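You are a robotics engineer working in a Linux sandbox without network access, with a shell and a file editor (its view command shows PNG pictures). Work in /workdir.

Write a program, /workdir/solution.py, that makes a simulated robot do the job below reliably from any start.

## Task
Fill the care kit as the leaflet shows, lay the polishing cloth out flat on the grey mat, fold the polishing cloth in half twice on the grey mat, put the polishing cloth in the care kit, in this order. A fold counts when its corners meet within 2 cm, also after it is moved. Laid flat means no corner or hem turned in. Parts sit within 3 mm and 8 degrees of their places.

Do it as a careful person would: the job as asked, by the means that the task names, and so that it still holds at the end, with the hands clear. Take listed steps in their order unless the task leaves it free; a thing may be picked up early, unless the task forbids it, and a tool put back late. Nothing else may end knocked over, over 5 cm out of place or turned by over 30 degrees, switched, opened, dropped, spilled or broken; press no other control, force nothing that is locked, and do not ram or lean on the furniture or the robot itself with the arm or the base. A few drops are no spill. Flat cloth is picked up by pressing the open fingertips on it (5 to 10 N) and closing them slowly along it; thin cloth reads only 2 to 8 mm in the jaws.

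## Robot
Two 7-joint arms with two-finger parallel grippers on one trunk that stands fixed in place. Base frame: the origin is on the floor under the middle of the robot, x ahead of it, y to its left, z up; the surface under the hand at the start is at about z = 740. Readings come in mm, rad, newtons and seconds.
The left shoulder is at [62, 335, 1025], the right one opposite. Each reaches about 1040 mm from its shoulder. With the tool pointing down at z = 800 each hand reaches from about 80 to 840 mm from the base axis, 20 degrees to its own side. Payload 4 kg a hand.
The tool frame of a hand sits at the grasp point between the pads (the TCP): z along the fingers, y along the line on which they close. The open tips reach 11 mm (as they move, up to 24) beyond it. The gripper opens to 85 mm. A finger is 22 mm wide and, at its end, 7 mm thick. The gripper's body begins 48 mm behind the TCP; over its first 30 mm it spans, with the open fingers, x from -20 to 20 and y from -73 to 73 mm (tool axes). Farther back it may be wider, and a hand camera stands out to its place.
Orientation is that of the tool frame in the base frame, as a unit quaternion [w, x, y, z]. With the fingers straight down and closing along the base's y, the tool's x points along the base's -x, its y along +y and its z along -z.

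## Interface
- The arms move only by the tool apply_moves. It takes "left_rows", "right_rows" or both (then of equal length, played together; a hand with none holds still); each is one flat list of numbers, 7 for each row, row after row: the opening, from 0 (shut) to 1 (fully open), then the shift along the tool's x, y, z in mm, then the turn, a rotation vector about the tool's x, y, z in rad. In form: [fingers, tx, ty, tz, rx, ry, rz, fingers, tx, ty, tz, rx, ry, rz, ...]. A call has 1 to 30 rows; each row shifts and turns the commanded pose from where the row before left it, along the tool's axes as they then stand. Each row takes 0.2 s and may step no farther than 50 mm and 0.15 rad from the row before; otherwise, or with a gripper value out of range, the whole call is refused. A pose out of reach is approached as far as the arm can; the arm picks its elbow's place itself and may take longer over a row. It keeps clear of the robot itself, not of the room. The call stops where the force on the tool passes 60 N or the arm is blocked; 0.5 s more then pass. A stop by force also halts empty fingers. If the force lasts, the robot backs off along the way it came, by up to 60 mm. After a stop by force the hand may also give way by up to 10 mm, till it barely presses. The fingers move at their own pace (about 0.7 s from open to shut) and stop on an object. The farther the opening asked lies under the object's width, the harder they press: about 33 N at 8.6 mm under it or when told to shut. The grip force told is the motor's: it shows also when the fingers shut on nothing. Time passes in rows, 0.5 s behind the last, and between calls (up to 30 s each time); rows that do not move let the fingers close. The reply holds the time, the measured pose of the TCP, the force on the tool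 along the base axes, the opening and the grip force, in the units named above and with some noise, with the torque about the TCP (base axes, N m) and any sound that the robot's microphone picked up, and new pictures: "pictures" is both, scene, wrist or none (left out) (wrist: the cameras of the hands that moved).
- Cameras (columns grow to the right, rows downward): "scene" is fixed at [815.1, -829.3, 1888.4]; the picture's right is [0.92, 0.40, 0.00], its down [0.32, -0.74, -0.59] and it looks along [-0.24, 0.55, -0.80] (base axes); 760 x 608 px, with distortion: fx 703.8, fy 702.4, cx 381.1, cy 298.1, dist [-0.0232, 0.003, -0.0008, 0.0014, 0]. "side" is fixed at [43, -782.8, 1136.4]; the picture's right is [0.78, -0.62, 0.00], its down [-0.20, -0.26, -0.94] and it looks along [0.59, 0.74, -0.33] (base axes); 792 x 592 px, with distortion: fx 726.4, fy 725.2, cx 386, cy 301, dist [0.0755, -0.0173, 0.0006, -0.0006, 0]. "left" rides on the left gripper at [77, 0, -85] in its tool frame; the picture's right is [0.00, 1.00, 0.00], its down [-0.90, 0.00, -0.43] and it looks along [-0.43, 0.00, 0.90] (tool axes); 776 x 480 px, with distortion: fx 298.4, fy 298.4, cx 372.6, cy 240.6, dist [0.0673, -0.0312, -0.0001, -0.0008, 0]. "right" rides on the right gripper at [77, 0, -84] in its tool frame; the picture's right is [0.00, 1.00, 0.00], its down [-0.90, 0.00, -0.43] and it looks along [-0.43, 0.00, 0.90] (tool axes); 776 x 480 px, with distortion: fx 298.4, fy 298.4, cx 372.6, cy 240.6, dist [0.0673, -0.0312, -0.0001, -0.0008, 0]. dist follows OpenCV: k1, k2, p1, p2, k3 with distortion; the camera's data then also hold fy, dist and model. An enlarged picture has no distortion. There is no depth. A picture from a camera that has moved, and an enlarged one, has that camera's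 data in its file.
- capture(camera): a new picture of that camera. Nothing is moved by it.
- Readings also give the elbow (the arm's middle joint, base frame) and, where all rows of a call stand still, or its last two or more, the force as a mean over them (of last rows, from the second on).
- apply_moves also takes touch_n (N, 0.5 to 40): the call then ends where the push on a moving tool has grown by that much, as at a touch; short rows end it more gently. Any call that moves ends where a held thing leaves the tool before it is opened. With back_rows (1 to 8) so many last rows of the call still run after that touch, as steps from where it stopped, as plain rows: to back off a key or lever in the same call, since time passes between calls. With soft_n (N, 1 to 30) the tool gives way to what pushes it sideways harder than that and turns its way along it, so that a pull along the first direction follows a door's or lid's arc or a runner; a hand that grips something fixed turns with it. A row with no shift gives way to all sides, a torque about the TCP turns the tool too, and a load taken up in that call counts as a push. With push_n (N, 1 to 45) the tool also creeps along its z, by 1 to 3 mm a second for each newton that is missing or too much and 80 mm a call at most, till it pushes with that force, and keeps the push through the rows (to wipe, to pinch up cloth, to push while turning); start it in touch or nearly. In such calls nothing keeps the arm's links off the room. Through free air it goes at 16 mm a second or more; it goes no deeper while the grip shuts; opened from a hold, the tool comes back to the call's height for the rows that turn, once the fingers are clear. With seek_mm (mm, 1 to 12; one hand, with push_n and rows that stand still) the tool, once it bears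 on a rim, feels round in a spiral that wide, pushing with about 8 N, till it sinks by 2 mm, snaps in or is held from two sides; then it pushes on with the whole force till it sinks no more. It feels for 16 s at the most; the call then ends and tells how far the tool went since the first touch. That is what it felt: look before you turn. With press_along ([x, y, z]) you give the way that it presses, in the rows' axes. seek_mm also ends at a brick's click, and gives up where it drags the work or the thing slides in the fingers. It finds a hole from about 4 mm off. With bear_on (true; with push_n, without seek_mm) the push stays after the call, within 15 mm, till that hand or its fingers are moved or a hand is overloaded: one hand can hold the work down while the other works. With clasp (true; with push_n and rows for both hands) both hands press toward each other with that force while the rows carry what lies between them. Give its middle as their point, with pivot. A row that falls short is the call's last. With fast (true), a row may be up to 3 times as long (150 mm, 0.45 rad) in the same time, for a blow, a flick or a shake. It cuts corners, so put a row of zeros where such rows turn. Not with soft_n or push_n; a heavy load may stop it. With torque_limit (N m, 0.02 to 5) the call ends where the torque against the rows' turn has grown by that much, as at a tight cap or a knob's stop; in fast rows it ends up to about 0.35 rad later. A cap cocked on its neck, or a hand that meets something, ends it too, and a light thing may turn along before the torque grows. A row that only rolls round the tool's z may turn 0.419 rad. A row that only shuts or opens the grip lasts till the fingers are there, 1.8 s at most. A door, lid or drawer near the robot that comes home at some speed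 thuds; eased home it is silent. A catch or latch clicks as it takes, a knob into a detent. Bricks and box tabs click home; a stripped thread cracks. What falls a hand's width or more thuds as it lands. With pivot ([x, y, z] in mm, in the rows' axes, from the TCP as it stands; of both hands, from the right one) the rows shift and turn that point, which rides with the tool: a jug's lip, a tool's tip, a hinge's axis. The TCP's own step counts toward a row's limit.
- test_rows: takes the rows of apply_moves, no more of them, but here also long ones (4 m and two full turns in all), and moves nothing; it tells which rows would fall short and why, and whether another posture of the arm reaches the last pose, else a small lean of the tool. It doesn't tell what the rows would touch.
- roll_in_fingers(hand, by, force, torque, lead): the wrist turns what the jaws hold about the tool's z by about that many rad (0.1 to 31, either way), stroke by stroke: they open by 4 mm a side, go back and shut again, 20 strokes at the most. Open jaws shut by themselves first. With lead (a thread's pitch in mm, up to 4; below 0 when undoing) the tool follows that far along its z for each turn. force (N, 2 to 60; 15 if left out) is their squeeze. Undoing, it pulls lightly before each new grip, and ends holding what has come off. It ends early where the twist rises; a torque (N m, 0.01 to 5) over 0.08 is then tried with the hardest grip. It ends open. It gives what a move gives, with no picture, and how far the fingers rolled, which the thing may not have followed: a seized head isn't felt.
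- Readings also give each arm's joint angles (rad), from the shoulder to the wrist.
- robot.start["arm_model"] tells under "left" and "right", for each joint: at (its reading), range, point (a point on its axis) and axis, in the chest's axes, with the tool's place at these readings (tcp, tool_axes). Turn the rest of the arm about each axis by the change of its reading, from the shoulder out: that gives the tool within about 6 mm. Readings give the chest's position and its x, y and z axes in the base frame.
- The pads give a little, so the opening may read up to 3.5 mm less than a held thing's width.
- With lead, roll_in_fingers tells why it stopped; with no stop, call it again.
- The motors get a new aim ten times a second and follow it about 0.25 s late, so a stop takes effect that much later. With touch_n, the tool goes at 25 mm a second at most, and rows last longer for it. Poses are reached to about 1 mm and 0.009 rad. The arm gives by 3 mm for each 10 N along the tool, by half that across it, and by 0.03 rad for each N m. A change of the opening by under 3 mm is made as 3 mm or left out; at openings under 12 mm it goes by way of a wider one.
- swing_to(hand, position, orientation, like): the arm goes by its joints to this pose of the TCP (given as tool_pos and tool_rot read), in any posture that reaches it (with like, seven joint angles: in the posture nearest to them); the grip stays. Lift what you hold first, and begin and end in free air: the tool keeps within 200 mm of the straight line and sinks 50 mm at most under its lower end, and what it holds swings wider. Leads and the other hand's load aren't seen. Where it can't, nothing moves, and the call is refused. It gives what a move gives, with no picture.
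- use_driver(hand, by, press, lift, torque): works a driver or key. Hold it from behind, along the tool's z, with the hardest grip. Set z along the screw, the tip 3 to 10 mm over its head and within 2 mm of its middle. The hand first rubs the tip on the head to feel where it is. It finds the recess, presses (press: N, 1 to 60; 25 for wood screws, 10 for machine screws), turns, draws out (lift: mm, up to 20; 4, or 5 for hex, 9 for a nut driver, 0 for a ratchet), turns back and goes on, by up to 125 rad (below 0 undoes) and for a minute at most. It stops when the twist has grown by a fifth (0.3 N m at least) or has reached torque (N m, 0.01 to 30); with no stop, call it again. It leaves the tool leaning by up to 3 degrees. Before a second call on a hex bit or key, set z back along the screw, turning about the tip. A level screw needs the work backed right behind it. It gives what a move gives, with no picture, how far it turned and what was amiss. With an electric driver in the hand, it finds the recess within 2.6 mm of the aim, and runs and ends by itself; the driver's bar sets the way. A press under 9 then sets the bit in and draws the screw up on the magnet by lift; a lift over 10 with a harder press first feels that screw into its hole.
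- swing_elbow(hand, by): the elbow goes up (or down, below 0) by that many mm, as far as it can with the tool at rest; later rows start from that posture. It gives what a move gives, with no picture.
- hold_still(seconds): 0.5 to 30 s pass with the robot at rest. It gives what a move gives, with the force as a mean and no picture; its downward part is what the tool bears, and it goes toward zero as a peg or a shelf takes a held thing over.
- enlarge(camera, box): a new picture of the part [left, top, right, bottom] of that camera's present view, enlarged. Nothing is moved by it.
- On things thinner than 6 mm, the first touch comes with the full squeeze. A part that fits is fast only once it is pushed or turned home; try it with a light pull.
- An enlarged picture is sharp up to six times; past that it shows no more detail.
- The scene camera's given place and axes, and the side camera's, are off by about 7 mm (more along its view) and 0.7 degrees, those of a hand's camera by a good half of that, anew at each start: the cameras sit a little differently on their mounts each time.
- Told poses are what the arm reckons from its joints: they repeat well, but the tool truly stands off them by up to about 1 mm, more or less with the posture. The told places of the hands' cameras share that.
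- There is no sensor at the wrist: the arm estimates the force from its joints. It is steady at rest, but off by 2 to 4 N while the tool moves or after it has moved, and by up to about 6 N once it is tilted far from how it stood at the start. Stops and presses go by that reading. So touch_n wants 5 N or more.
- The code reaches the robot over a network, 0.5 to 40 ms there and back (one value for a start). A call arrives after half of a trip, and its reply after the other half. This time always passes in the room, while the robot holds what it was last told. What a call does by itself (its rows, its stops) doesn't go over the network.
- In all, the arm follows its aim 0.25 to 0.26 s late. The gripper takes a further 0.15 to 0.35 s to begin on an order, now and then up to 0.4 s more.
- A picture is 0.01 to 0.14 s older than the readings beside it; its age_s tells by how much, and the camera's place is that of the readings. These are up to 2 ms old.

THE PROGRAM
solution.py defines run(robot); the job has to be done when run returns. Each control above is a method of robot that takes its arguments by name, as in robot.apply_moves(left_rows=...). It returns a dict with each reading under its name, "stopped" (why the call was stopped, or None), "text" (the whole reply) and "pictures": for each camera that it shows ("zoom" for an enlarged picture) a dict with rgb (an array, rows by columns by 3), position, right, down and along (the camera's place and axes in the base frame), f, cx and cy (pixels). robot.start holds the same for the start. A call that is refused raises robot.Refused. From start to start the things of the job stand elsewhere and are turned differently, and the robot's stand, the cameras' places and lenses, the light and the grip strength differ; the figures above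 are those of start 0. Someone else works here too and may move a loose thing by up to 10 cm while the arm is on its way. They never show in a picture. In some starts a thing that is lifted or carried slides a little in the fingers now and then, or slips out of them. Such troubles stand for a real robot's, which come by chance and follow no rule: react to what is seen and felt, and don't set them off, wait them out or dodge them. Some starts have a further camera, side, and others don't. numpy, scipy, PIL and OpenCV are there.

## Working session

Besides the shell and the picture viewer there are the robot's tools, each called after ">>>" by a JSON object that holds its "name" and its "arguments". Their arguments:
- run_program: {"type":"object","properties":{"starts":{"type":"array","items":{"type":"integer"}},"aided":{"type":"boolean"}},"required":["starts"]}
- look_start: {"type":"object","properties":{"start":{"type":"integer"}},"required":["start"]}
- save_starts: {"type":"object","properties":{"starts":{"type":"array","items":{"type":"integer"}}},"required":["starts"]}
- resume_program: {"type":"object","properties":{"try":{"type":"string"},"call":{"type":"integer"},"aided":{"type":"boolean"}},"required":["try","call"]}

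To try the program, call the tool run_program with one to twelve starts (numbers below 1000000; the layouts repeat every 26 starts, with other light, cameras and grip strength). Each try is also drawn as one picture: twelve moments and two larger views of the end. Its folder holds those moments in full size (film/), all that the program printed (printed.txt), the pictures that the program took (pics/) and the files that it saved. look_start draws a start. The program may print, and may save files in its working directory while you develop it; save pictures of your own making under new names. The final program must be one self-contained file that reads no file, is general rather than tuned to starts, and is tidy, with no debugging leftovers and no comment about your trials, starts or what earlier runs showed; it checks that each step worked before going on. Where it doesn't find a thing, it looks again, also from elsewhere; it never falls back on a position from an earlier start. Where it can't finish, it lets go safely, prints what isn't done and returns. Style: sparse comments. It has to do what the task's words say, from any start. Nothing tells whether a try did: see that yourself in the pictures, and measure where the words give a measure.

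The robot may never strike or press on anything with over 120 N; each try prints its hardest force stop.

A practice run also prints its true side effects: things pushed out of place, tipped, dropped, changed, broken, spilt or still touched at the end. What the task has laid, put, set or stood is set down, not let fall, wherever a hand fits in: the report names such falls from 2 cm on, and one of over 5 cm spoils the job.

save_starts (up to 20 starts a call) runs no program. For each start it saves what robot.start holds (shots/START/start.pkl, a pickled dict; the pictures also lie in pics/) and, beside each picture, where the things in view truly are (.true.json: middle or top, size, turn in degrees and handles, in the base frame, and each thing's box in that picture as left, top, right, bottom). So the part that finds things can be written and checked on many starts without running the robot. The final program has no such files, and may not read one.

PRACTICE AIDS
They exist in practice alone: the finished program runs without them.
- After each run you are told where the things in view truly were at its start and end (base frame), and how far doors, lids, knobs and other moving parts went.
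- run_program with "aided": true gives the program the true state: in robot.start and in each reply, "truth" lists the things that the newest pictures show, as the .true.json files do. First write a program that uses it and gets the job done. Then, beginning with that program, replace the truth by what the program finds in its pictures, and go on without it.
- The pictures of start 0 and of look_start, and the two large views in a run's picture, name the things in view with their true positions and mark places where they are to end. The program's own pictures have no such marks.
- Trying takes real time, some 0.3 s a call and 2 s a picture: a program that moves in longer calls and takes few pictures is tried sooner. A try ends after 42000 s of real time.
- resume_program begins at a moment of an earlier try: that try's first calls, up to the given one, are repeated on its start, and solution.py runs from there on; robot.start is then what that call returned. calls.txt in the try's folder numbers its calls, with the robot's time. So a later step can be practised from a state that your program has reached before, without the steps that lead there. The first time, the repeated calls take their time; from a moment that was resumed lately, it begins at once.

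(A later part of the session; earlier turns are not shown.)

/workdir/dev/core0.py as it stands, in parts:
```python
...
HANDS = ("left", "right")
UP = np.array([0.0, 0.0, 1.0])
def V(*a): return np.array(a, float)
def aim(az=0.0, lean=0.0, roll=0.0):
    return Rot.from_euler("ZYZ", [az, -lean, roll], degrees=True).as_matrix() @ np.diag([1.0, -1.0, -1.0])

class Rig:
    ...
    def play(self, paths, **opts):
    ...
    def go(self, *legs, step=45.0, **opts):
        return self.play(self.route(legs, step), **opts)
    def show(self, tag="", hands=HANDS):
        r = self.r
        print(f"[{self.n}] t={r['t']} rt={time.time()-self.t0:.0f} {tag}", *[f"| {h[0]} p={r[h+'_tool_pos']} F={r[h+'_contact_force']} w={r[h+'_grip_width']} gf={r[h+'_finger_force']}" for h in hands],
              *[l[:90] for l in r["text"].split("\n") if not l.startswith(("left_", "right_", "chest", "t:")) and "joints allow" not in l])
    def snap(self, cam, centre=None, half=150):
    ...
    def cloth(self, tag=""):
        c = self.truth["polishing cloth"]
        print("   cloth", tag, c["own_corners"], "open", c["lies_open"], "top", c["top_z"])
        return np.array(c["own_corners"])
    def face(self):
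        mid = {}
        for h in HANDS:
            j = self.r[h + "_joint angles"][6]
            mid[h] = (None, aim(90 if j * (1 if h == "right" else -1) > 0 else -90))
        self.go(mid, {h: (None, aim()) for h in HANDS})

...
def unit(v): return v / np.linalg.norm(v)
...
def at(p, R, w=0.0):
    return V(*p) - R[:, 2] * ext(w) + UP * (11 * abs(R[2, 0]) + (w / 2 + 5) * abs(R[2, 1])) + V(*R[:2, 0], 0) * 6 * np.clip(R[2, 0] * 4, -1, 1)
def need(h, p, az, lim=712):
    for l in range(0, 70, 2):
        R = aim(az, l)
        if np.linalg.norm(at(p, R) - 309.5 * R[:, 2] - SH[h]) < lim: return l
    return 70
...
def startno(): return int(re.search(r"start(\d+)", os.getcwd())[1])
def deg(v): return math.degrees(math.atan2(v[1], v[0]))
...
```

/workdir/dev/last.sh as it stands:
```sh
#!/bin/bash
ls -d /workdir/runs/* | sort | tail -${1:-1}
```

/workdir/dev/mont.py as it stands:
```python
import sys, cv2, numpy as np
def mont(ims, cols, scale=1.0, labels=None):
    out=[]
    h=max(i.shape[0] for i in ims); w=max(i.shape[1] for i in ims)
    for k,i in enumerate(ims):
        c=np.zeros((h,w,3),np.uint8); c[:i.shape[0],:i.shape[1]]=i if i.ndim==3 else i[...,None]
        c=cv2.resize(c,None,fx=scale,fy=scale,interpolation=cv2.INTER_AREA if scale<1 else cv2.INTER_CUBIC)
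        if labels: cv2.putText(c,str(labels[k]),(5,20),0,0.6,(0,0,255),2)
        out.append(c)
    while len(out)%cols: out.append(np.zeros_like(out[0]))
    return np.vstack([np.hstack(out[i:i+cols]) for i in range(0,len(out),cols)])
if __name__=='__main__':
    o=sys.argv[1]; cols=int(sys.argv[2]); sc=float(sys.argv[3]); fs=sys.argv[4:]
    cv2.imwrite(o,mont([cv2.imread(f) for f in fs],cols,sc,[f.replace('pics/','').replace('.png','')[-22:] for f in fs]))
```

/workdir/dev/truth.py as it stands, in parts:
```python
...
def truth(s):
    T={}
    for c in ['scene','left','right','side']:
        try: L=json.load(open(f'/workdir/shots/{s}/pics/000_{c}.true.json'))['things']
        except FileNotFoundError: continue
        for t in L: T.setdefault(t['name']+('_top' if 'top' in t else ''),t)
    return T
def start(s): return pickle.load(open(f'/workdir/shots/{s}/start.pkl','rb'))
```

View /workdir/view/a.png

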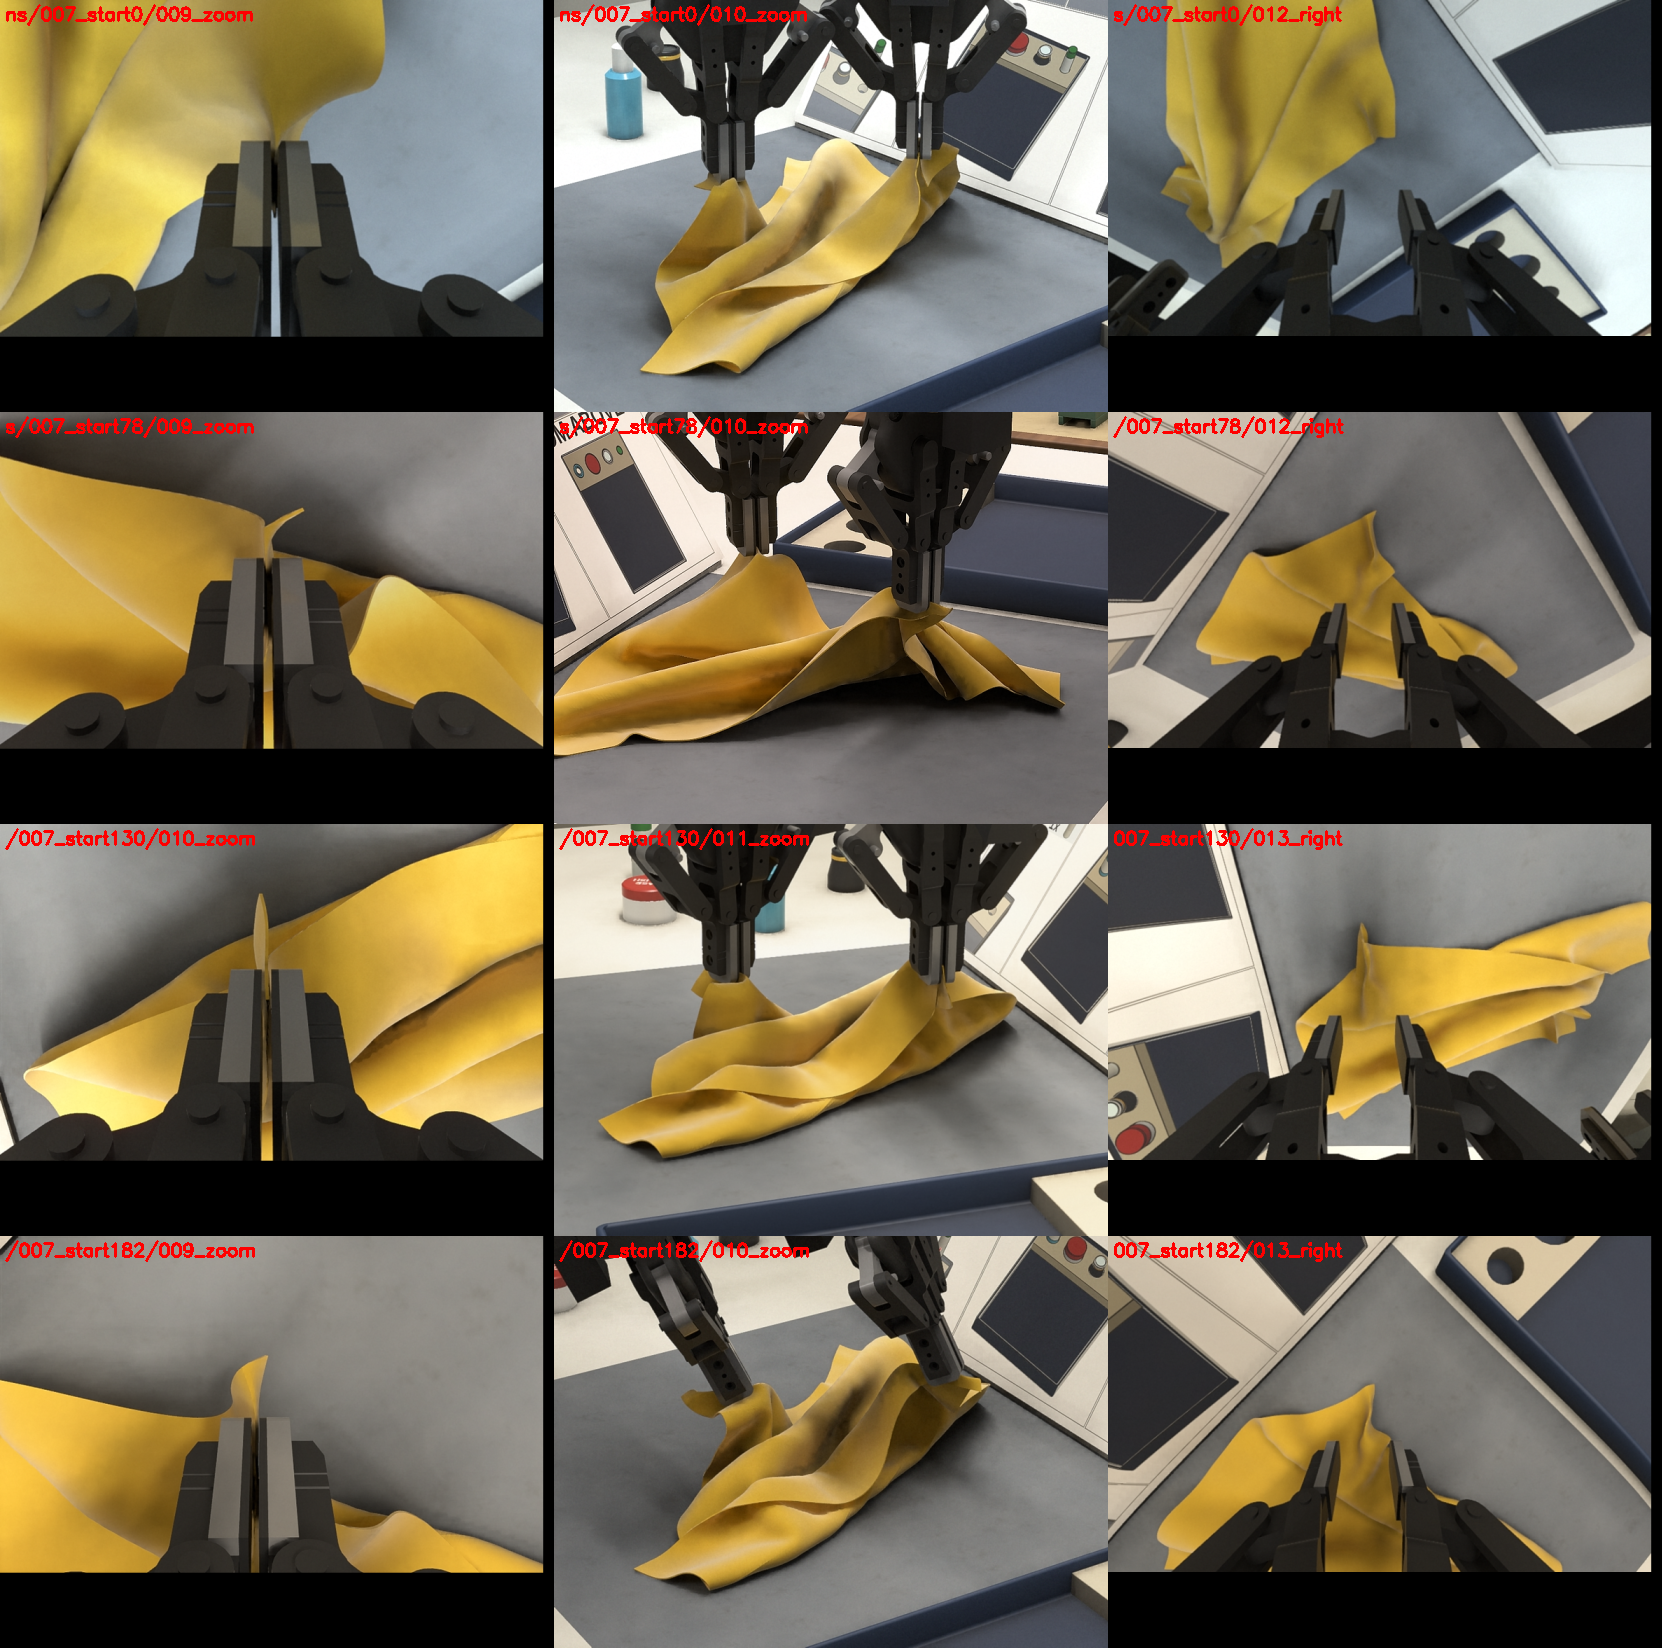

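```bash
cd /workdir; cat >> dev/core0.py <<'E'
import builtins
def print(*a): 
    with open("log.txt", "a") as f: builtins.print(*a, file=f)
def pinch2(g, P, R, w, press=2.6, n=4, draw=None, pre=(), pics=None):
    H = list(P); draw = draw or {h: V(0, 0, 0) for h in H}
    g.go(*pre, {h: (at(P[h] + UP * 14, R[h], w), R[h], w / 85) for h in H}, **({"pictures": pics} if pics else {}))
    path = {}
    for h in H:
        path[h] = [(at(P[h] + UP * z, R[h], w), R[h], w / 85) for z in (5, 0, -press, -press)]
        for i, x in enumerate([*np.linspace(w, 0, n + 1)[1:], 0, 0]):
            path[h].append((at(P[h] - UP * press + draw[h] * (1 - x / w), R[h], x) + R[h][:, 0] * (0.6 if i % 2 == 0 else 0) * V(1, 1, 0), R[h], x / 85))
    g.play(path); g.show("pinch", H)
def tip(g, h):
    p, R = g.cmd[h]; return p - at(V(0, 0, 0), R)
def release(g, w=30, **kw):
    B = {h: g.cmd[h][0] for h in HANDS}
    g.go({**{h: (B[h] + UP * 2, None, w / 85) for h in HANDS}, "n": 3}, {**{h: (B[h] + UP * 3,) for h in HANDS}, "n": 1}, {**{h: (B[h] + UP * 40,) for h in HANDS}, "step": 14}, *kw.pop("then", ()), **kw)
def view(g, M, tag):
    g.snap("side", M, 230); return g.cloth(tag)
def tilt(R, axis, a): return Rot.from_rotvec(np.array(axis, float) * math.radians(a)).as_matrix() @ R
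S = {"left": 1, "right": -1}
E
cat > dev/x3.py <<'E'

def held(g):
    if min(g.r[h+'_grip_width'] for h in HANDS)<0.2: print('MISSED'); raise SystemExit
def over(M): return {h:(M+V(-60,S[h]*120,240),aim(0,25)) for h in HANDS}
def pass1(g,M,dist):
    C=g.cloth(); P={};R={}
    for h,i,b in (('left',3,deg(C[2]-C[3])-4),('right',2,deg(C[0]-C[2])-19)):
        d=V(math.cos(math.radians(b)),math.sin(math.radians(b)),0)
        P[h]=C[i]+d*dist; P[h][2]=741
        az=-12*S[h]; R[h]=aim(az,max(10,need(h,P[h],az)))
    pinch2(g,P,R,30,pre=[{h:(at(P[h]+UP*120,R[h]),R[h],30/85) for h in HANDS}],pics='wrist'); held(g)
    R={h:aim(-25*S[h],25) for h in HANDS}; half=150-dist*.75
    def both(x,z,half=half): return {h:(at(M+V(x,S[h]*half,z),R[h]),R[h]) for h in HANDS}
    g.go({h:(g.cmd[h][0]+V(-10,0,40),) for h in HANDS},both(-60,220,110),both(-150,320),step=45); g.show('up')
    g.go(both(-150,280),both(-60,150),both(20,60),both(75,14),{**both(90,6),'step':10},step=35); g.show('laid')
    release(g,then=[over(M)],pictures='wrist'); return view(g,M,'pass1')
def pass2(g,M,C,dist=27,w=26):
    P={};R={};D={}
    for h,i,a,b in (('left',0,1,3),('right',1,0,2)):
        d=unit(C[a]-C[i]); d=V(*(Rot.from_euler('z',45*S[h],degrees=True).apply(d))[:2],0)
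        P[h]=C[i]+d*dist; P[h][2]=741; R[h]=aim(deg(d),15); D[h]=unit(C[a]-C[i])*V(1,1,0)*w*.3
    pinch2(g,P,R,w,draw=D,pre=[{h:(at(P[h]+UP*80,R[h]),R[h],w/85) for h in HANDS}],pics='wrist'); held(g)
    half=np.linalg.norm(tip(g,'left')-tip(g,'right'))/2; print('half',half)
    def both(x,z,l): return {h:(at(M+V(x,S[h]*half,z),aim(-45*S[h],l)),aim(-45*S[h],l)) for h in HANDS}
    g.go({h:(g.cmd[h][0]+V(10,0,40),) for h in HANDS},both(-50,200,25),both(100,310,45),step=45); g.show('up')
    g.snap('side',M+V(60,0,150),260); g.cloth('hang')
    g.go(both(100,275,45),both(10,150,35),both(-70,60,25),both(-140,14,15),{**both(-160,5,15),'step':10},step=35,pictures='wrist'); g.show('laid')
    release(g,then=[over(M)],pictures='wrist'); return view(g,M,'pass2')
def fold1(g,M,C,w=26):
    far,near=(C[2]+C[3])/2,(C[0]+C[1])/2; d=unit((far-near)*V(1,1,0)); az=deg(d)
    P={'left':far-d*16,'right':near+d*16}
    for h in HANDS: P[h][2]=741
    l=max(5,need('left',P['left']+V(0,-90,150),az)); R={'left':aim(az,l),'right':aim(az,l+10)}; print('lean',l)
    pinch2(g,P,R,w,pre=[{'right':(at(P['right']+V(0,-100,120),R['right']),R['right']),'left':(at(P['left']+V(0,100,150),R['left']),R['left'])},{h:(at(P[h]+UP*80,R[h]),R[h],w/85) for h in HANDS}],pics='wrist'); held(g)
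    half=np.linalg.norm(P['left']-P['right'])/2-1
    def both(y,z,t): 
        Q={'left':tilt(aim(0,l),(1,0,0),-t),'right':tilt(aim(0,l+10),(1,0,0),-t)}
        return {h:(at(M+V(-35+S[h]*half,y,z),Q[h]),Q[h]) for h in HANDS}
    g.go({h:(g.cmd[h][0]+V(0,0,140),) for h in HANDS},both(-100,160,0),step=35); g.show('up')
    g.snap('side',M+V(-35,-60,80),230); g.cloth('hang')
    g.go(both(-90,135,0),both(-30,80,10),both(30,30,20),both(65,10,25),{**both(75,5,25),'step':10},step=25,pictures='wrist'); g.show('laid')
    release(g,20,then=[{'left':(g.cmd['left'][0]+V(0,80,140),),'right':(g.cmd['right'][0]+V(0,-100,140),)},over(M)],pictures='wrist'); return view(g,M,'fold1')
def sides(az,t=0): return {h:tilt(aim(az-90*S[h],25),(math.sin(math.radians(az)),-math.cos(math.radians(az)),0),t) for h in HANDS}
def fold2(g,M,C,w=26):
    far,near=(C[2]+C[3])/2,(C[0]+C[1])/2; d=unit((far-near)*V(1,1,0)); az=deg(d); n=V(-d[1],d[0],0)
    mid=(far+near)/2; P={'right':mid+n*16,'left':mid+n*(146-16)}
    for h in HANDS: P[h][2]=742
    R=sides(az)
    pinch2(g,P,R,w,pre=[{h:(at(P[h]+UP*80,R[h]),R[h],w/85) for h in HANDS}],pics='wrist'); held(g)
    half=np.linalg.norm(P['left']-P['right'])/2-1
    def both(x,z,t): return {h:(at(M+V(x,S[h]*half,z),Q),Q) for h,Q in sides(0,t).items()}
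    g.go({h:(g.cmd[h][0]+V(0,0,140),) for h in HANDS},both(45,160,10),step=35); g.show('up')
    g.snap('side',M+V(20,0,80),200); g.cloth('hang')
    g.go(both(35,135,10),both(-25,80,15),both(-85,30,20),both(-120,10,25),{**both(-130,6,25),'step':10},step=25,pictures='wrist'); g.show('laid')
    release(g,20,then=[{h:(g.cmd[h][0]+V(0,S[h]*60,140),) for h in HANDS}],pictures='wrist'); return view(g,M,'fold2')
def run(robot):
    g=Rig(robot); g.cams=robot.start['pictures']; M=V(*g.truth['grey mat_top']['top'])
    g.face()
    C=pass1(g,M,32 if startno()%2 else 45)
    C=pass2(g,M,C)
    C=fold1(g,M,C)
    C=fold2(g,M,C)
E
cat dev/core0.py dev/x3.py > solution.py
```

```text
(no output)
```

>>> {"name": "run_program", "arguments": {"starts": [0,1,19,6,7,12], "aided": true}}

```text
start 0: the program ran to its end; ended at 30 s after 9 calls; force stops 0; side effects: none; picture: runs/008_start0/film.png
truly, at the start (base frame, mm): link tube middle [605.0, 358.0, 769.0], turned -48.0 degrees; cleaner bottle middle [671.0, 206.0, 776.0], turned 177.0 degrees; polish tin middle [589.0, 259.0, 754.0], turned 154.0 degrees; black loupe middle [766.0, 289.0, 757.0], turned -10.0 degrees; polishing cloth middle [627.0, -71.0, 748.0], its own corners [[506.0, -50.0, 741.0], [457.0, -130.0, 749.0], [724.0, -157.0, 741.0], [728.0, 84.0, 742.0]], 44% lying open; grey mat top [615.0, -60.0, 740.0], turned -90.0 degrees; care kit top [557.0, -382.0, 745.0], turned -90.0 degrees; care kit middle [595.0, -382.0, 753.0], turned -90.0 degrees; care kit leaflet middle [884.0, -69.0, 873.0], turned -89.0 degrees
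truly, at the end (base frame, mm): link tube middle [605.0, 358.0, 769.0], turned -48.0 degrees; cleaner bottle middle [671.0, 206.0, 776.0], turned 177.0 degrees; polish tin middle [589.0, 259.0, 754.0], turned 154.0 degrees; black loupe middle [766.0, 289.0, 757.0], turned -10.0 degrees; polishing cloth middle [549.0, -170.0, 750.0], its own corners [[486.0, -205.0, 741.0], [467.0, -166.0, 766.0], [686.0, -182.0, 741.0], [515.0, -157.0, 741.0]], 35% lying open; grey mat top [615.0, -60.0, 740.0], turned -90.0 degrees; care kit top [557.0, -382.0, 745.0], turned -90.0 degrees; care kit middle [595.0, -382.0, 753.0], turned -90.0 degrees; care kit leaflet middle [884.0, -69.0, 873.0], turned -89.0 degrees

start 1: the program ran to its end; ended at 100 s after 28 calls; force stops 0; side effects: none; picture: runs/008_start1/film.png
truly, at the start (base frame, mm): link tube middle [663.0, 289.0, 769.0], turned 45.0 degrees; cleaner bottle middle [741.0, 306.0, 776.0], turned 0.0 degrees; polish tin middle [769.0, 427.0, 754.0], turned 79.0 degrees; black loupe middle [667.0, 229.0, 757.0], turned 131.0 degrees; polishing cloth middle [710.0, -27.0, 748.0], its own corners [[600.0, 24.0, 741.0], [531.0, -37.0, 748.0], [783.0, -134.0, 741.0], [853.0, 94.0, 741.0]], 44% lying open; grey mat top [715.0, -10.0, 740.0], turned -90.0 degrees; care kit top [657.0, -332.0, 745.0], turned -90.0 degrees
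truly, at the end (base frame, mm): link tube middle [663.0, 289.0, 769.0], turned 45.0 degrees; cleaner bottle middle [741.0, 306.0, 776.0], turned 0.0 degrees; polish tin middle [769.0, 427.0, 754.0], turned 79.0 degrees; black loupe middle [667.0, 229.0, 757.0], turned 131.0 degrees; polishing cloth middle [663.0, 14.0, 748.0], its own corners [[697.0, 9.0, 741.0], [715.0, -72.0, 742.0], [728.0, -73.0, 741.0], [744.0, -35.0, 741.0]], 30% lying open; grey mat top [715.0, -10.0, 740.0], turned -90.0 degrees; care kit top [657.0, -332.0, 745.0], turned -90.0 degrees; care kit middle [695.0, -332.0, 753.0], turned -90.0 degrees; care kit leaflet middle [1020.0, -83.0, 873.0], turned -90.0 degrees

start 19: the program ran to its end; ended at 51 s after 17 calls; force stops 0; side effects: ck cloth is still touched; picture: runs/008_start19/film.png
truly, at the start (base frame, mm): link tube middle [679.0, 487.0, 769.0], turned -84.0 degrees; cleaner bottle middle [479.0, 480.0, 776.0], turned 174.0 degrees; polish tin middle [703.0, 408.0, 754.0], turned 132.0 degrees; black loupe middle [498.0, 306.0, 757.0], turned 138.0 degrees; polishing cloth middle [687.0, 155.0, 747.0], its own corners [[565.0, 168.0, 741.0], [521.0, 91.0, 744.0], [788.0, 74.0, 741.0], [782.0, 315.0, 742.0]], 44% lying open; grey mat top [665.0, 90.0, 740.0], turned -90.0 degrees; care kit top [607.0, -232.0, 745.0], turned -90.0 degrees; care kit middle [645.0, -232.0, 753.0], turned -90.0 degrees
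truly, at the end (base frame, mm): link tube middle [679.0, 487.0, 769.0], turned -84.0 degrees; cleaner bottle middle [479.0, 480.0, 776.0], turned 174.0 degrees; polish tin middle [703.0, 408.0, 754.0], turned 132.0 degrees; black loupe middle [498.0, 306.0, 757.0], turned 138.0 degrees; polishing cloth middle [644.0, 42.0, 820.0], its own corners [[487.0, 51.0, 745.0], [499.0, 46.0, 746.0], [791.0, 23.0, 765.0], [770.0, 26.0, 750.0]], 11% lying open; grey mat top [665.0, 90.0, 740.0], turned -90.0 degrees; care kit top [607.0, -232.0, 745.0], turned -90.0 degrees; care kit leaflet middle [953.0, 16.0, 873.0], turned -93.0 degrees; care kit middle [645.0, -232.0, 753.0], turned -90.0 degrees

start 6: the program ran to its end; ended at 54 s after 16 calls; force stops 0; side effects: ck cloth is still touched; picture: runs/008_start6/film.png
truly, at the start (base frame, mm): link tube middle [772.0, 351.0, 769.0], turned 83.0 degrees; cleaner bottle middle [702.0, 399.0, 776.0], turned -2.0 degrees; polish tin middle [556.0, 255.0, 754.0], turned -10.0 degrees; black loupe middle [458.0, 287.0, 757.0], turned -9.0 degrees; polishing cloth middle [657.0, 15.0, 747.0], its own corners [[539.0, -15.0, 741.0], [522.0, -103.0, 745.0], [781.0, -24.0, 741.0], [693.0, 198.0, 741.0]], 44% lying open; grey mat top [615.0, -10.0, 740.0], turned -90.0 degrees; care kit top [557.0, -332.0, 745.0], turned -90.0 degrees; care kit middle [595.0, -332.0, 753.0], turned -90.0 degrees; care kit leaflet middle [911.0, -109.0, 873.0], turned -96.0 degrees
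truly, at the end (base frame, mm): link tube middle [772.0, 351.0, 769.0], turned 83.0 degrees; cleaner bottle middle [702.0, 399.0, 776.0], turned -2.0 degrees; polish tin middle [556.0, 255.0, 754.0], turned -10.0 degrees; black loupe middle [458.0, 287.0, 757.0], turned -9.0 degrees; polishing cloth middle [587.0, -12.0, 748.0], its own corners [[448.0, 124.0, 746.0], [451.0, -137.0, 741.0], [683.0, -144.0, 741.0], [663.0, 119.0, 744.0]], 63% lying open; grey mat top [615.0, -10.0, 740.0], turned -90.0 degrees; care kit top [557.0, -332.0, 745.0], turned -90.0 degrees; care kit leaflet middle [911.0, -109.0, 873.0], turned -96.0 degrees; care kit middle [595.0, -332.0, 753.0], turned -90.0 degrees

start 7: the program ran to its end; ended at 91 s after 28 calls; force stops 0; side effects: none; picture: runs/008_start7/film.png
truly, at the start (base frame, mm): link tube middle [718.0, 203.0, 769.0], turned 174.0 degrees; cleaner bottle middle [400.0, 178.0, 776.0], turned 180.0 degrees; polish tin middle [541.0, 337.0, 754.0], turned -51.0 degrees; black loupe middle [557.0, 218.0, 757.0], turned 67.0 degrees; polishing cloth middle [546.0, -59.0, 748.0], its own corners [[426.0, -30.0, 741.0], [374.0, -103.0, 742.0], [635.0, -151.0, 741.0], [660.0, 88.0, 742.0]], 44% lying open; grey mat top [565.0, -60.0, 740.0], turned -90.0 degrees; care kit top [507.0, -382.0, 745.0], turned -90.0 degrees; care kit middle [545.0, -382.0, 753.0], turned -90.0 degrees
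truly, at the end (base frame, mm): link tube middle [718.0, 203.0, 769.0], turned 174.0 degrees; cleaner bottle middle [400.0, 178.0, 776.0], turned 180.0 degrees; polish tin middle [541.0, 337.0, 754.0], turned -51.0 degrees; black loupe middle [557.0, 218.0, 757.0], turned 67.0 degrees; polishing cloth middle [516.0, -36.0, 746.0], its own corners [[547.0, -2.0, 741.0], [539.0, -119.0, 741.0], [567.0, -143.0, 741.0], [623.0, -3.0, 741.0]], 34% lying open; grey mat top [565.0, -60.0, 740.0], turned -90.0 degrees; care kit top [507.0, -382.0, 745.0], turned -90.0 degrees; care kit middle [545.0, -382.0, 753.0], turned -90.0 degrees; care kit leaflet middle [848.0, -254.0, 873.0], turned -87.0 degrees

start 12: the program ran to its end; ended at 32 s after 9 calls; force stops 0; side effects: none; picture: runs/008_start12/film.png
truly, at the start (base frame, mm): link tube middle [784.0, 376.0, 769.0], turned -15.0 degrees; cleaner bottle middle [491.0, 241.0, 776.0], turned -51.0 degrees; polish tin middle [543.0, 407.0, 754.0], turned -132.0 degrees; black loupe middle [687.0, 317.0, 757.0], turned -39.0 degrees; polishing cloth middle [673.0, 11.0, 748.0], its own corners [[553.0, -10.0, 741.0], [530.0, -98.0, 746.0], [792.0, -41.0, 741.0], [720.0, 190.0, 742.0]], 44% lying open; grey mat top [665.0, -10.0, 740.0], turned -90.0 degrees; care kit top [607.0, -332.0, 745.0], turned -90.0 degrees
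truly, at the end (base frame, mm): link tube middle [784.0, 376.0, 769.0], turned -15.0 degrees; cleaner bottle middle [491.0, 241.0, 776.0], turned -51.0 degrees; polish tin middle [543.0, 407.0, 754.0], turned -132.0 degrees; black loupe middle [687.0, 317.0, 757.0], turned -39.0 degrees; polishing cloth middle [607.0, -126.0, 750.0], its own corners [[508.0, -168.0, 741.0], [519.0, -197.0, 741.0], [794.0, -124.0, 743.0], [598.0, -50.0, 742.0]], 31% lying open; grey mat top [665.0, -10.0, 740.0], turned -90.0 degrees; care kit top [607.0, -332.0, 745.0], turned -90.0 degrees; care kit middle [645.0, -332.0, 753.0], turned -90.0 degrees; care kit leaflet middle [952.0, 13.0, 873.0], turned -100.0 degrees
```

```bash
cd /workdir; for R in $(dev/last.sh 6); do echo $R; grep -v -E '^(left|right)_|^chest|^t:|joints allow' $R/log.txt | sed 's/\.0\b//g; s/, /,/g' | cut -c1-210; done
```

```text
/workdir/runs/008_start0
   cloth  [[506,-50,741],[457,-130,749],[724,-157,741],[728,84,742]] open 0.44 top 772
[3] t=16.8 rt=163 pinch | l p=[724.7,38.1,766.9] F=[-0.6,-0.1,2.4] w=7.1 gf=4.5 | r p=[692.7,-124.3,766.2] F=[-0.5,-0.8,4.2] w=1.5 gf=28.6
  resync left [ 13.2  -0.8 -15.4] stopped in row 10 (left hand): the held thing left the tool; the commanded pose is now the measured one
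  resync right [ 12.5   1.1 -15.4] stopped in row 10 (left hand): the held thing left the tool; the commanded pose is now the measured one
   (left the tool,row 10 )
[5] t=20.1 rt=205 up | l p=[460.4,58.3,1086] F=[0.4,0.5,-1.5] w=0 gf=26.4 | r p=[460.9,-178.3,1086.5] F=[-1.4,-0.5,-1.8] w=1.5 gf=28.6
[6] t=23.8 rt=240 laid | l p=[703.4,58.4,774.2] F=[-0.4,0.5,-0.3] w=0 gf=26.4 | r p=[700.8,-177.4,771.5] F=[-2,0.1,-0.7] w=1.5 gf=28.5
   cloth pass1 [[486,-205,741],[467,-166,766],[686,-182,741],[515,-157,741]] open 0.35 top 768
[9] t=30.3 rt=274 REACH | l p=[541.1,19.6,958.9] F=[0.1,1.2,-1.5] w=29.9 gf=0 | r p=[540.4,-181.1,958.3] F=[-1,-0.7,0.8] w=30.4 gf=0 left hand out of reach,approached as far as the arm can: row 5 (row 5: the ar
left hand out of reach,approached as far as the arm can: row 5 (row 5: the arm would meet the other arm; short by 8 mm and 0.07 rad)
right hand out of reach,approached as far as the arm can: row 5 (row 5: the arm would meet the other arm; short by 4 mm and 0.052 rad)
stops so far: 1
stopped in row 5 (left hand): the arm was blocked (arm near the other arm); the commanded pose is now the measured one
/workdir/runs/008_start1
   cloth  [[600,24,741],[531,-37,748],[783,-134,741],[853,94,741]] open 0.44 top 772
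[3] t=19.5 rt=169 pinch | l p=[838.9,64.9,767.8] F=[-0.7,-0.6,3.3] w=8.4 gf=2.9 | r p=[766.7,-105.4,765.5] F=[-0.6,-0.5,5.2] w=1.5 gf=24.6
[4] t=22.3 rt=206 up | l p=[559.1,116.8,1086.6] F=[-1.3,-3.3,-1] w=8.4 gf=3.8 | r p=[560.7,-136.7,1086] F=[1,1.2,-0.7] w=1.5 gf=24.7
[5] t=26 rt=248 laid | l p=[801.4,117.3,773] F=[-1.2,-1,0.5] w=8.4 gf=3.2 | r p=[799.9,-136.5,771.9] F=[0,1.7,1.2] w=1.5 gf=24.5
   cloth pass1 [[577,128,741],[557,-164,741],[805,-126,741],[832,138,743]] open 0.89 top 761
[9] t=41.2 rt=347 pinch | l p=[596.1,100.8,767.3] F=[-1.7,1.3,1.8] w=2.1 gf=24.5 | r p=[578.1,-137.3,766.3] F=[0.5,-1.5,3.8] w=1.5 gf=22
half 119.45018194737695
[10] t=43.7 rt=375 up | l p=[806,118.5,1074.6] F=[-1.3,0,-2.8] w=2.1 gf=24.8 | r p=[806,-138.1,1073.9] F=[2.1,-1.9,0.2] w=1.5 gf=21.9
   cloth hang [[812,135,1015],[812,-146,1038],[837,-100,817],[823,164,866]] open 0.16 top 1076
[12] t=47.5 rt=418 laid | l p=[555,109.9,770.8] F=[-0.1,-0.3,-0.5] w=2.1 gf=25 | r p=[554.3,-128.2,771.7] F=[-0.7,-0.6,1.7] w=1.5 gf=21.6
   cloth pass2 [[574,139,741],[546,-151,744],[798,-112,741],[753,163,744]] open 0.83 top 768
lean 30
[16] t=67.7 rt=548 pinch | l p=[754.9,21.8,767.6] F=[-2.4,-1.3,4] w=8.1 gf=3.9 | r p=[565.9,-3.7,765.6] F=[0.8,-1.1,5.2] w=2.1 gf=24.5
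[17] t=70 rt=572 up | l p=[766.4,-108.8,926.1] F=[-2.9,-1.8,-2.5] w=8.1 gf=2.8 | r p=[577.6,-109.7,925.6] F=[1.8,0.3,1.5] w=1.5 gf=24.7
   cloth hang [[558,-114,762],[533,-131,768],[807,-101,761],[785,-105,761]] open 0.11 top 913
[19] t=74.1 rt=615 laid | l p=[766.6,75.1,771.6] F=[-0.8,-1.5,-2.3] w=7.5 gf=3 | r p=[577.6,75.9,770.9] F=[1.9,-1.2,2.6] w=1.5 gf=25
   cloth fold1 [[532,-73,749],[528,-68,749],[818,-72,741],[802,-72,741]] open 0.5 top 757
[23] t=87.1 rt=681 pinch | r p=[669.7,-57.6,767.5] F=[-2.7,0.6,6.3] w=1.5 gf=24.8 | l p=[672.3,62.6,768.6] F=[-1,-2.4,1.9] w=2.1 gf=21.7
[24] t=89 rt=703 up | l p=[756.7,50.7,927.2] F=[-4,-0.9,-3.6] w=2.1 gf=21.8 | r p=[756.1,-69.7,926.5] F=[-0.2,-0.8,-1.2] w=1.5 gf=24.9
   cloth hang [[707,9,748],[754,-75,771],[774,-62,757],[770,-26,742]] open 0.13 top 910
[26] t=92.3 rt=747 laid | l p=[576.2,50.9,772.6] F=[0.1,-0.7,-0.5] w=2.1 gf=21.5 | r p=[574.7,-68.1,772.1] F=[1.8,-2.7,1] w=1.5 gf=24.9
   cloth fold2 [[697,9,741],[715,-72,742],[728,-73,741],[744,-35,741]] open 0.3 top 767
/workdir/runs/008_start12
   cloth  [[553,-10,741],[530,-98,746],[792,-41,741],[720,190,742]] open 0.44 top 771
[3] t=17.2 rt=175 pinch | l p=[731.4,145,767] F=[0.7,0.1,5.7] w=7.7 gf=4.6 | r p=[752.5,-20.2,766.4] F=[-0.4,0.2,1.9] w=1.5 gf=28.7
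  resync left [ 1.1  0.2 -1.6] stopped in row 10 (left hand): the held thing left the tool; the commanded pose is now the measured one
  resync right [ 0.8 -0.3 -2.1] stopped in row 10 (left hand): the held thing left the tool; the commanded pose is now the measured one
   (left the tool,row 10 )
[5] t=20.9 rt=220 up | l p=[511.2,108.3,1086.8] F=[1,0.6,0.3] w=0 gf=16.5 | r p=[510.5,-128.5,1086.4] F=[-0.2,-0.6,-1.4] w=1.5 gf=27.8
[6] t=24.6 rt=259 laid | l p=[752,108.7,772.4] F=[1.4,1.5,-0.3] w=0 gf=15.8 | r p=[751,-127.6,772.1] F=[-0.7,0.1,-1.7] w=1.5 gf=29.2
   cloth pass1 [[508,-168,741],[519,-197,741],[794,-124,743],[598,-50,742]] open 0.31 top 777
[9] t=31.9 rt=295 REACH | l p=[542.7,-133.1,848.6] F=[-0.4,42.5,3.6] w=26 gf=0 | r p=[533.1,-186.8,847.8] F=[0.7,-41.9,-5] w=26 gf=0 left hand out of reach,approached as far as the arm can: row 9 (row 9: the ar
left hand out of reach,approached as far as the arm can: row 9 (row 9: the arm would meet the other arm; short by 14 mm and 0.017 rad)
/workdir/runs/008_start19
   cloth  [[565,168,741],[521,91,744],[788,74,741],[782,315,742]] open 0.44 top 770
[3] t=12 rt=86 pinch | l p=[781,282.1,766.9] F=[0.8,-0.3,3.7] w=1.6 gf=33 | r p=[760.5,95.5,767.2] F=[0.2,0.4,3.5] w=1.6 gf=33.1
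[4] t=14.7 rt=128 up | l p=[508.9,214.1,1087.6] F=[0.2,-4.1,-0.4] w=1.6 gf=33.5 | r p=[508.7,-34.1,1087.6] F=[1.7,6.6,0] w=1.6 gf=32.9
[5] t=18.4 rt=185 laid | l p=[749.7,212.8,774.4] F=[-2.3,-4.2,-1.3] w=1.6 gf=32.7 | r p=[749.7,-33.2,774] F=[1.2,4.5,0.6] w=1.6 gf=33.1
   cloth pass1 [[503,239,741],[492,-54,741],[782,-50,741],[785,231,741]] open 0.96 top 758
[9] t=28.7 rt=253 pinch | l p=[522,211.9,767.2] F=[-0.6,3.3,4.5] w=2 gf=18.9 | r p=[513.2,-28.3,767.1] F=[0.4,-2.8,7.1] w=1.6 gf=32.6
half 119.71132287563638
[10] t=31.4 rt=283 up | l p=[755.4,218.5,1074.7] F=[-0.2,1.3,-3.4] w=2 gf=18.8 | r p=[756.4,-38.3,1074.3] F=[-1,-1,0.8] w=1.6 gf=32.8
   cloth hang [[744,229,1047],[745,-43,1044],[824,-48,813],[821,233,824]] open 0.2 top 1070
[12] t=35.2 rt=326 laid | l p=[503.4,210.4,771] F=[-0.2,-1.3,0.9] w=2 gf=18.8 | r p=[504.5,-29.6,771.3] F=[0.5,-0.2,0] w=1.6 gf=33.2
   cloth pass2 [[483,236,748],[486,-50,750],[772,-56,741],[740,227,742]] open 0.85 top 769
lean 16
[16] t=48.2 rt=407 pinch | l p=[740,87,767.2] F=[0.8,-1.1,1.4] w=1.6 gf=32.7 | r p=[496.7,94.1,767.7] F=[0,1,5.4] w=1.6 gf=32.4
  resync left [ -5.3  49.1 -11.2] None
  resync right [ -8.1  69.9 -14.8] None
[17] t=50.6 rt=439 REACH | l p=[742.7,39.1,914.9] F=[-0.1,-0.4,-0.3] w=1.6 gf=32.8 | r p=[498,59.9,911.6] F=[0,1,0.3] w=1.6 gf=33.1 right hand out of reach,approached as far as the arm can: row 6 (row 6: the ar
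right hand out of reach,approached as far as the arm can: row 6 (row 6: the arm would meet the other arm; short by 19 mm and 0 rad)
/workdir/runs/008_start6
   cloth  [[539,-15,741],[522,-103,745],[781,-24,741],[693,198,741]] open 0.44 top 768
[3] t=17.6 rt=194 pinch | l p=[708.1,155.2,767.1] F=[1,-3,7] w=6.1 gf=5.2 | r p=[739.6,-7,766.2] F=[0.1,0.8,4] w=1.7 gf=38.4
[4] t=20.4 rt=232 up | l p=[459,103.1,1087.6] F=[-1.1,-8.8,1.4] w=2 gf=38.8 | r p=[458.9,-124.5,1086.6] F=[3.8,7.7,2] w=2 gf=38.6
[5] t=24.1 rt=278 laid | l p=[699.4,101.8,775] F=[-0.7,-6.9,2.8] w=2 gf=38.4 | r p=[699.7,-123.1,774.8] F=[1.8,4.6,2.8] w=1.7 gf=39.3
   cloth pass1 [[477,111,741],[464,-142,741],[750,-128,741],[705,139,752]] open 0.81 top 770
[9] t=35.4 rt=355 pinch | l p=[495.7,82.6,767.3] F=[-1.3,-1,10.6] w=2 gf=30.3 | r p=[485.3,-116.9,766.9] F=[-1,-2,7.4] w=1.7 gf=39.2
half 99.77500287268565
[10] t=37.9 rt=385 up | l p=[706.3,99.3,1074.9] F=[-0.3,-0.7,3.1] w=1.7 gf=30.1 | r p=[706.7,-119.5,1074.4] F=[0.7,1.4,2] w=1.7 gf=39.5
   cloth hang [[694,110,1046],[710,-130,1042],[761,-134,812],[736,133,833]] open 0.25 top 1073
[12] t=41.7 rt=429 laid | l p=[454.5,90.2,770.9] F=[0.7,-1.1,3.7] w=1.7 gf=29.6 | r p=[455,-110.2,770.6] F=[1.1,1.6,1.7] w=1.7 gf=38.9
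   cloth pass2 [[434,113,748],[451,-136,741],[684,-144,741],[664,120,744]] open 0.63 top 772
lean 14
[16] t=54.3 rt=505 pinch | l p=[659.6,-12.3,767.2] F=[-0.6,-3.1,5.4] w=2 gf=39 | r p=[455.3,-13.7,766] F=[0,-1.9,8.3] w=0 gf=28.9
MISSED
/workdir/runs/008_start7
   cloth  [[426,-30,741],[374,-103,742],[635,-151,741],[660,88,742]] open 0.44 top 772
[3] t=17.3 rt=140 pinch | l p=[654.6,55.5,766.6] F=[0.8,-0.6,4.1] w=2 gf=42 | r p=[614.9,-125.3,767.1] F=[-0.2,1.2,3.9] w=1.6 gf=27.4
[4] t=20 rt=196 up | l p=[409.3,65,1087.2] F=[0.2,-4.8,-1.4] w=2 gf=41.9 | r p=[409.4,-185.1,1086.8] F=[0.9,4.1,-0.5] w=1.6 gf=28
[5] t=23.7 rt=241 laid | l p=[649.8,63.3,774.4] F=[-0.7,-3.8,-0.8] w=2 gf=42 | r p=[650.6,-185.1,775.2] F=[-1.8,2.8,0.2] w=1.6 gf=27.2
   cloth pass1 [[402,88,741],[409,-207,741],[699,-174,741],[657,92,742]] open 0.93 top 761
[9] t=32.7 rt=292 pinch | l p=[421.8,62,766.8] F=[-0.8,0.8,5.8] w=1.6 gf=42 | r p=[428.5,-179.2,767.4] F=[-0.2,-2.7,7.1] w=1.6 gf=41.4
half 120.64963648804617
[10] t=35.5 rt=318 up | l p=[655.9,68.8,1074.6] F=[-0.3,0.8,0.3] w=1.6 gf=41.6 | r p=[655.9,-189.1,1075.2] F=[-0.2,-1.1,-0.4] w=1.6 gf=41.9
   cloth hang [[642,78,1046],[657,-196,1038],[697,-164,793],[755,97,847]] open 0.18 top 1074
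[12] t=39.2 rt=357 laid | l p=[404.7,60.9,771.1] F=[0.3,0.1,1] w=1.6 gf=41.7 | r p=[405.4,-180.9,771.3] F=[-0.5,0,0] w=1.6 gf=41.6
   cloth pass2 [[381,83,750],[390,-201,749],[631,-185,741],[667,100,743]] open 0.9 top 756
lean 16
[16] t=56 rt=449 pinch | l p=[633,-44.6,766.7] F=[0.6,-1.8,3.2] w=1.6 gf=40 | r p=[397.4,-56.5,767.6] F=[-0.2,0,6.2] w=1.6 gf=35.5
[17] t=58.6 rt=471 up | l p=[644.7,-160.8,925.4] F=[0.3,0.6,0.6] w=1.6 gf=39.8 | r p=[409.3,-159.6,926.9] F=[-0.3,-0.2,-0.4] w=1.6 gf=35.6
   cloth hang [[400,-170,760],[398,-183,765],[665,-150,758],[686,-138,776]] open 0.11 top 912
[19] t=62 rt=500 laid | l p=[643.6,25,770.3] F=[1,-0.5,1.5] w=1.6 gf=40.2 | r p=[410.5,26.6,771.2] F=[0,-1,-0.3] w=1.6 gf=35.5
   cloth fold1 [[398,-127,742],[391,-122,747],[684,-131,741],[696,-111,741]] open 0.52 top 754
[23] t=80.2 rt=615 pinch | r p=[543.1,-109.6,768.3] F=[-0.3,1.2,4.6] w=1.6 gf=42 | l p=[540.8,11.1,767] F=[0.2,-0.1,4.2] w=1.6 gf=41.9
[24] t=82.7 rt=653 up | l p=[606.6,0.4,925.6] F=[-0.4,0.1,1.2] w=1.6 gf=42 | r p=[605.4,-119.2,926.6] F=[0.3,-0.6,-0.3] w=1.6 gf=41.9
   cloth hang [[548,-1,742],[586,-136,764],[604,-134,766],[615,-44,741]] open 0.13 top 909
[26] t=86.8 rt=713 laid | l p=[424.6,-0.2,771.6] F=[1,0.1,0] w=1.6 gf=41.7 | r p=[425.3,-119.8,771.3] F=[0.7,-0.9,0.1] w=1.6 gf=41.7
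   cloth fold2 [[547,-2,741],[539,-119,741],[567,-143,741],[623,-3,741]] open 0.34 top 766
```

```bash
cd /workdir; python3 dev/mont.py view/a.png 4 0.58 $(ls runs/008_start7/pics/*_zoom.png) $(ls runs/008_start19/pics/*_zoom.png) $(ls runs/008_start1/pics/*_zoom.png | head -2)
```

```text
(no output)
```

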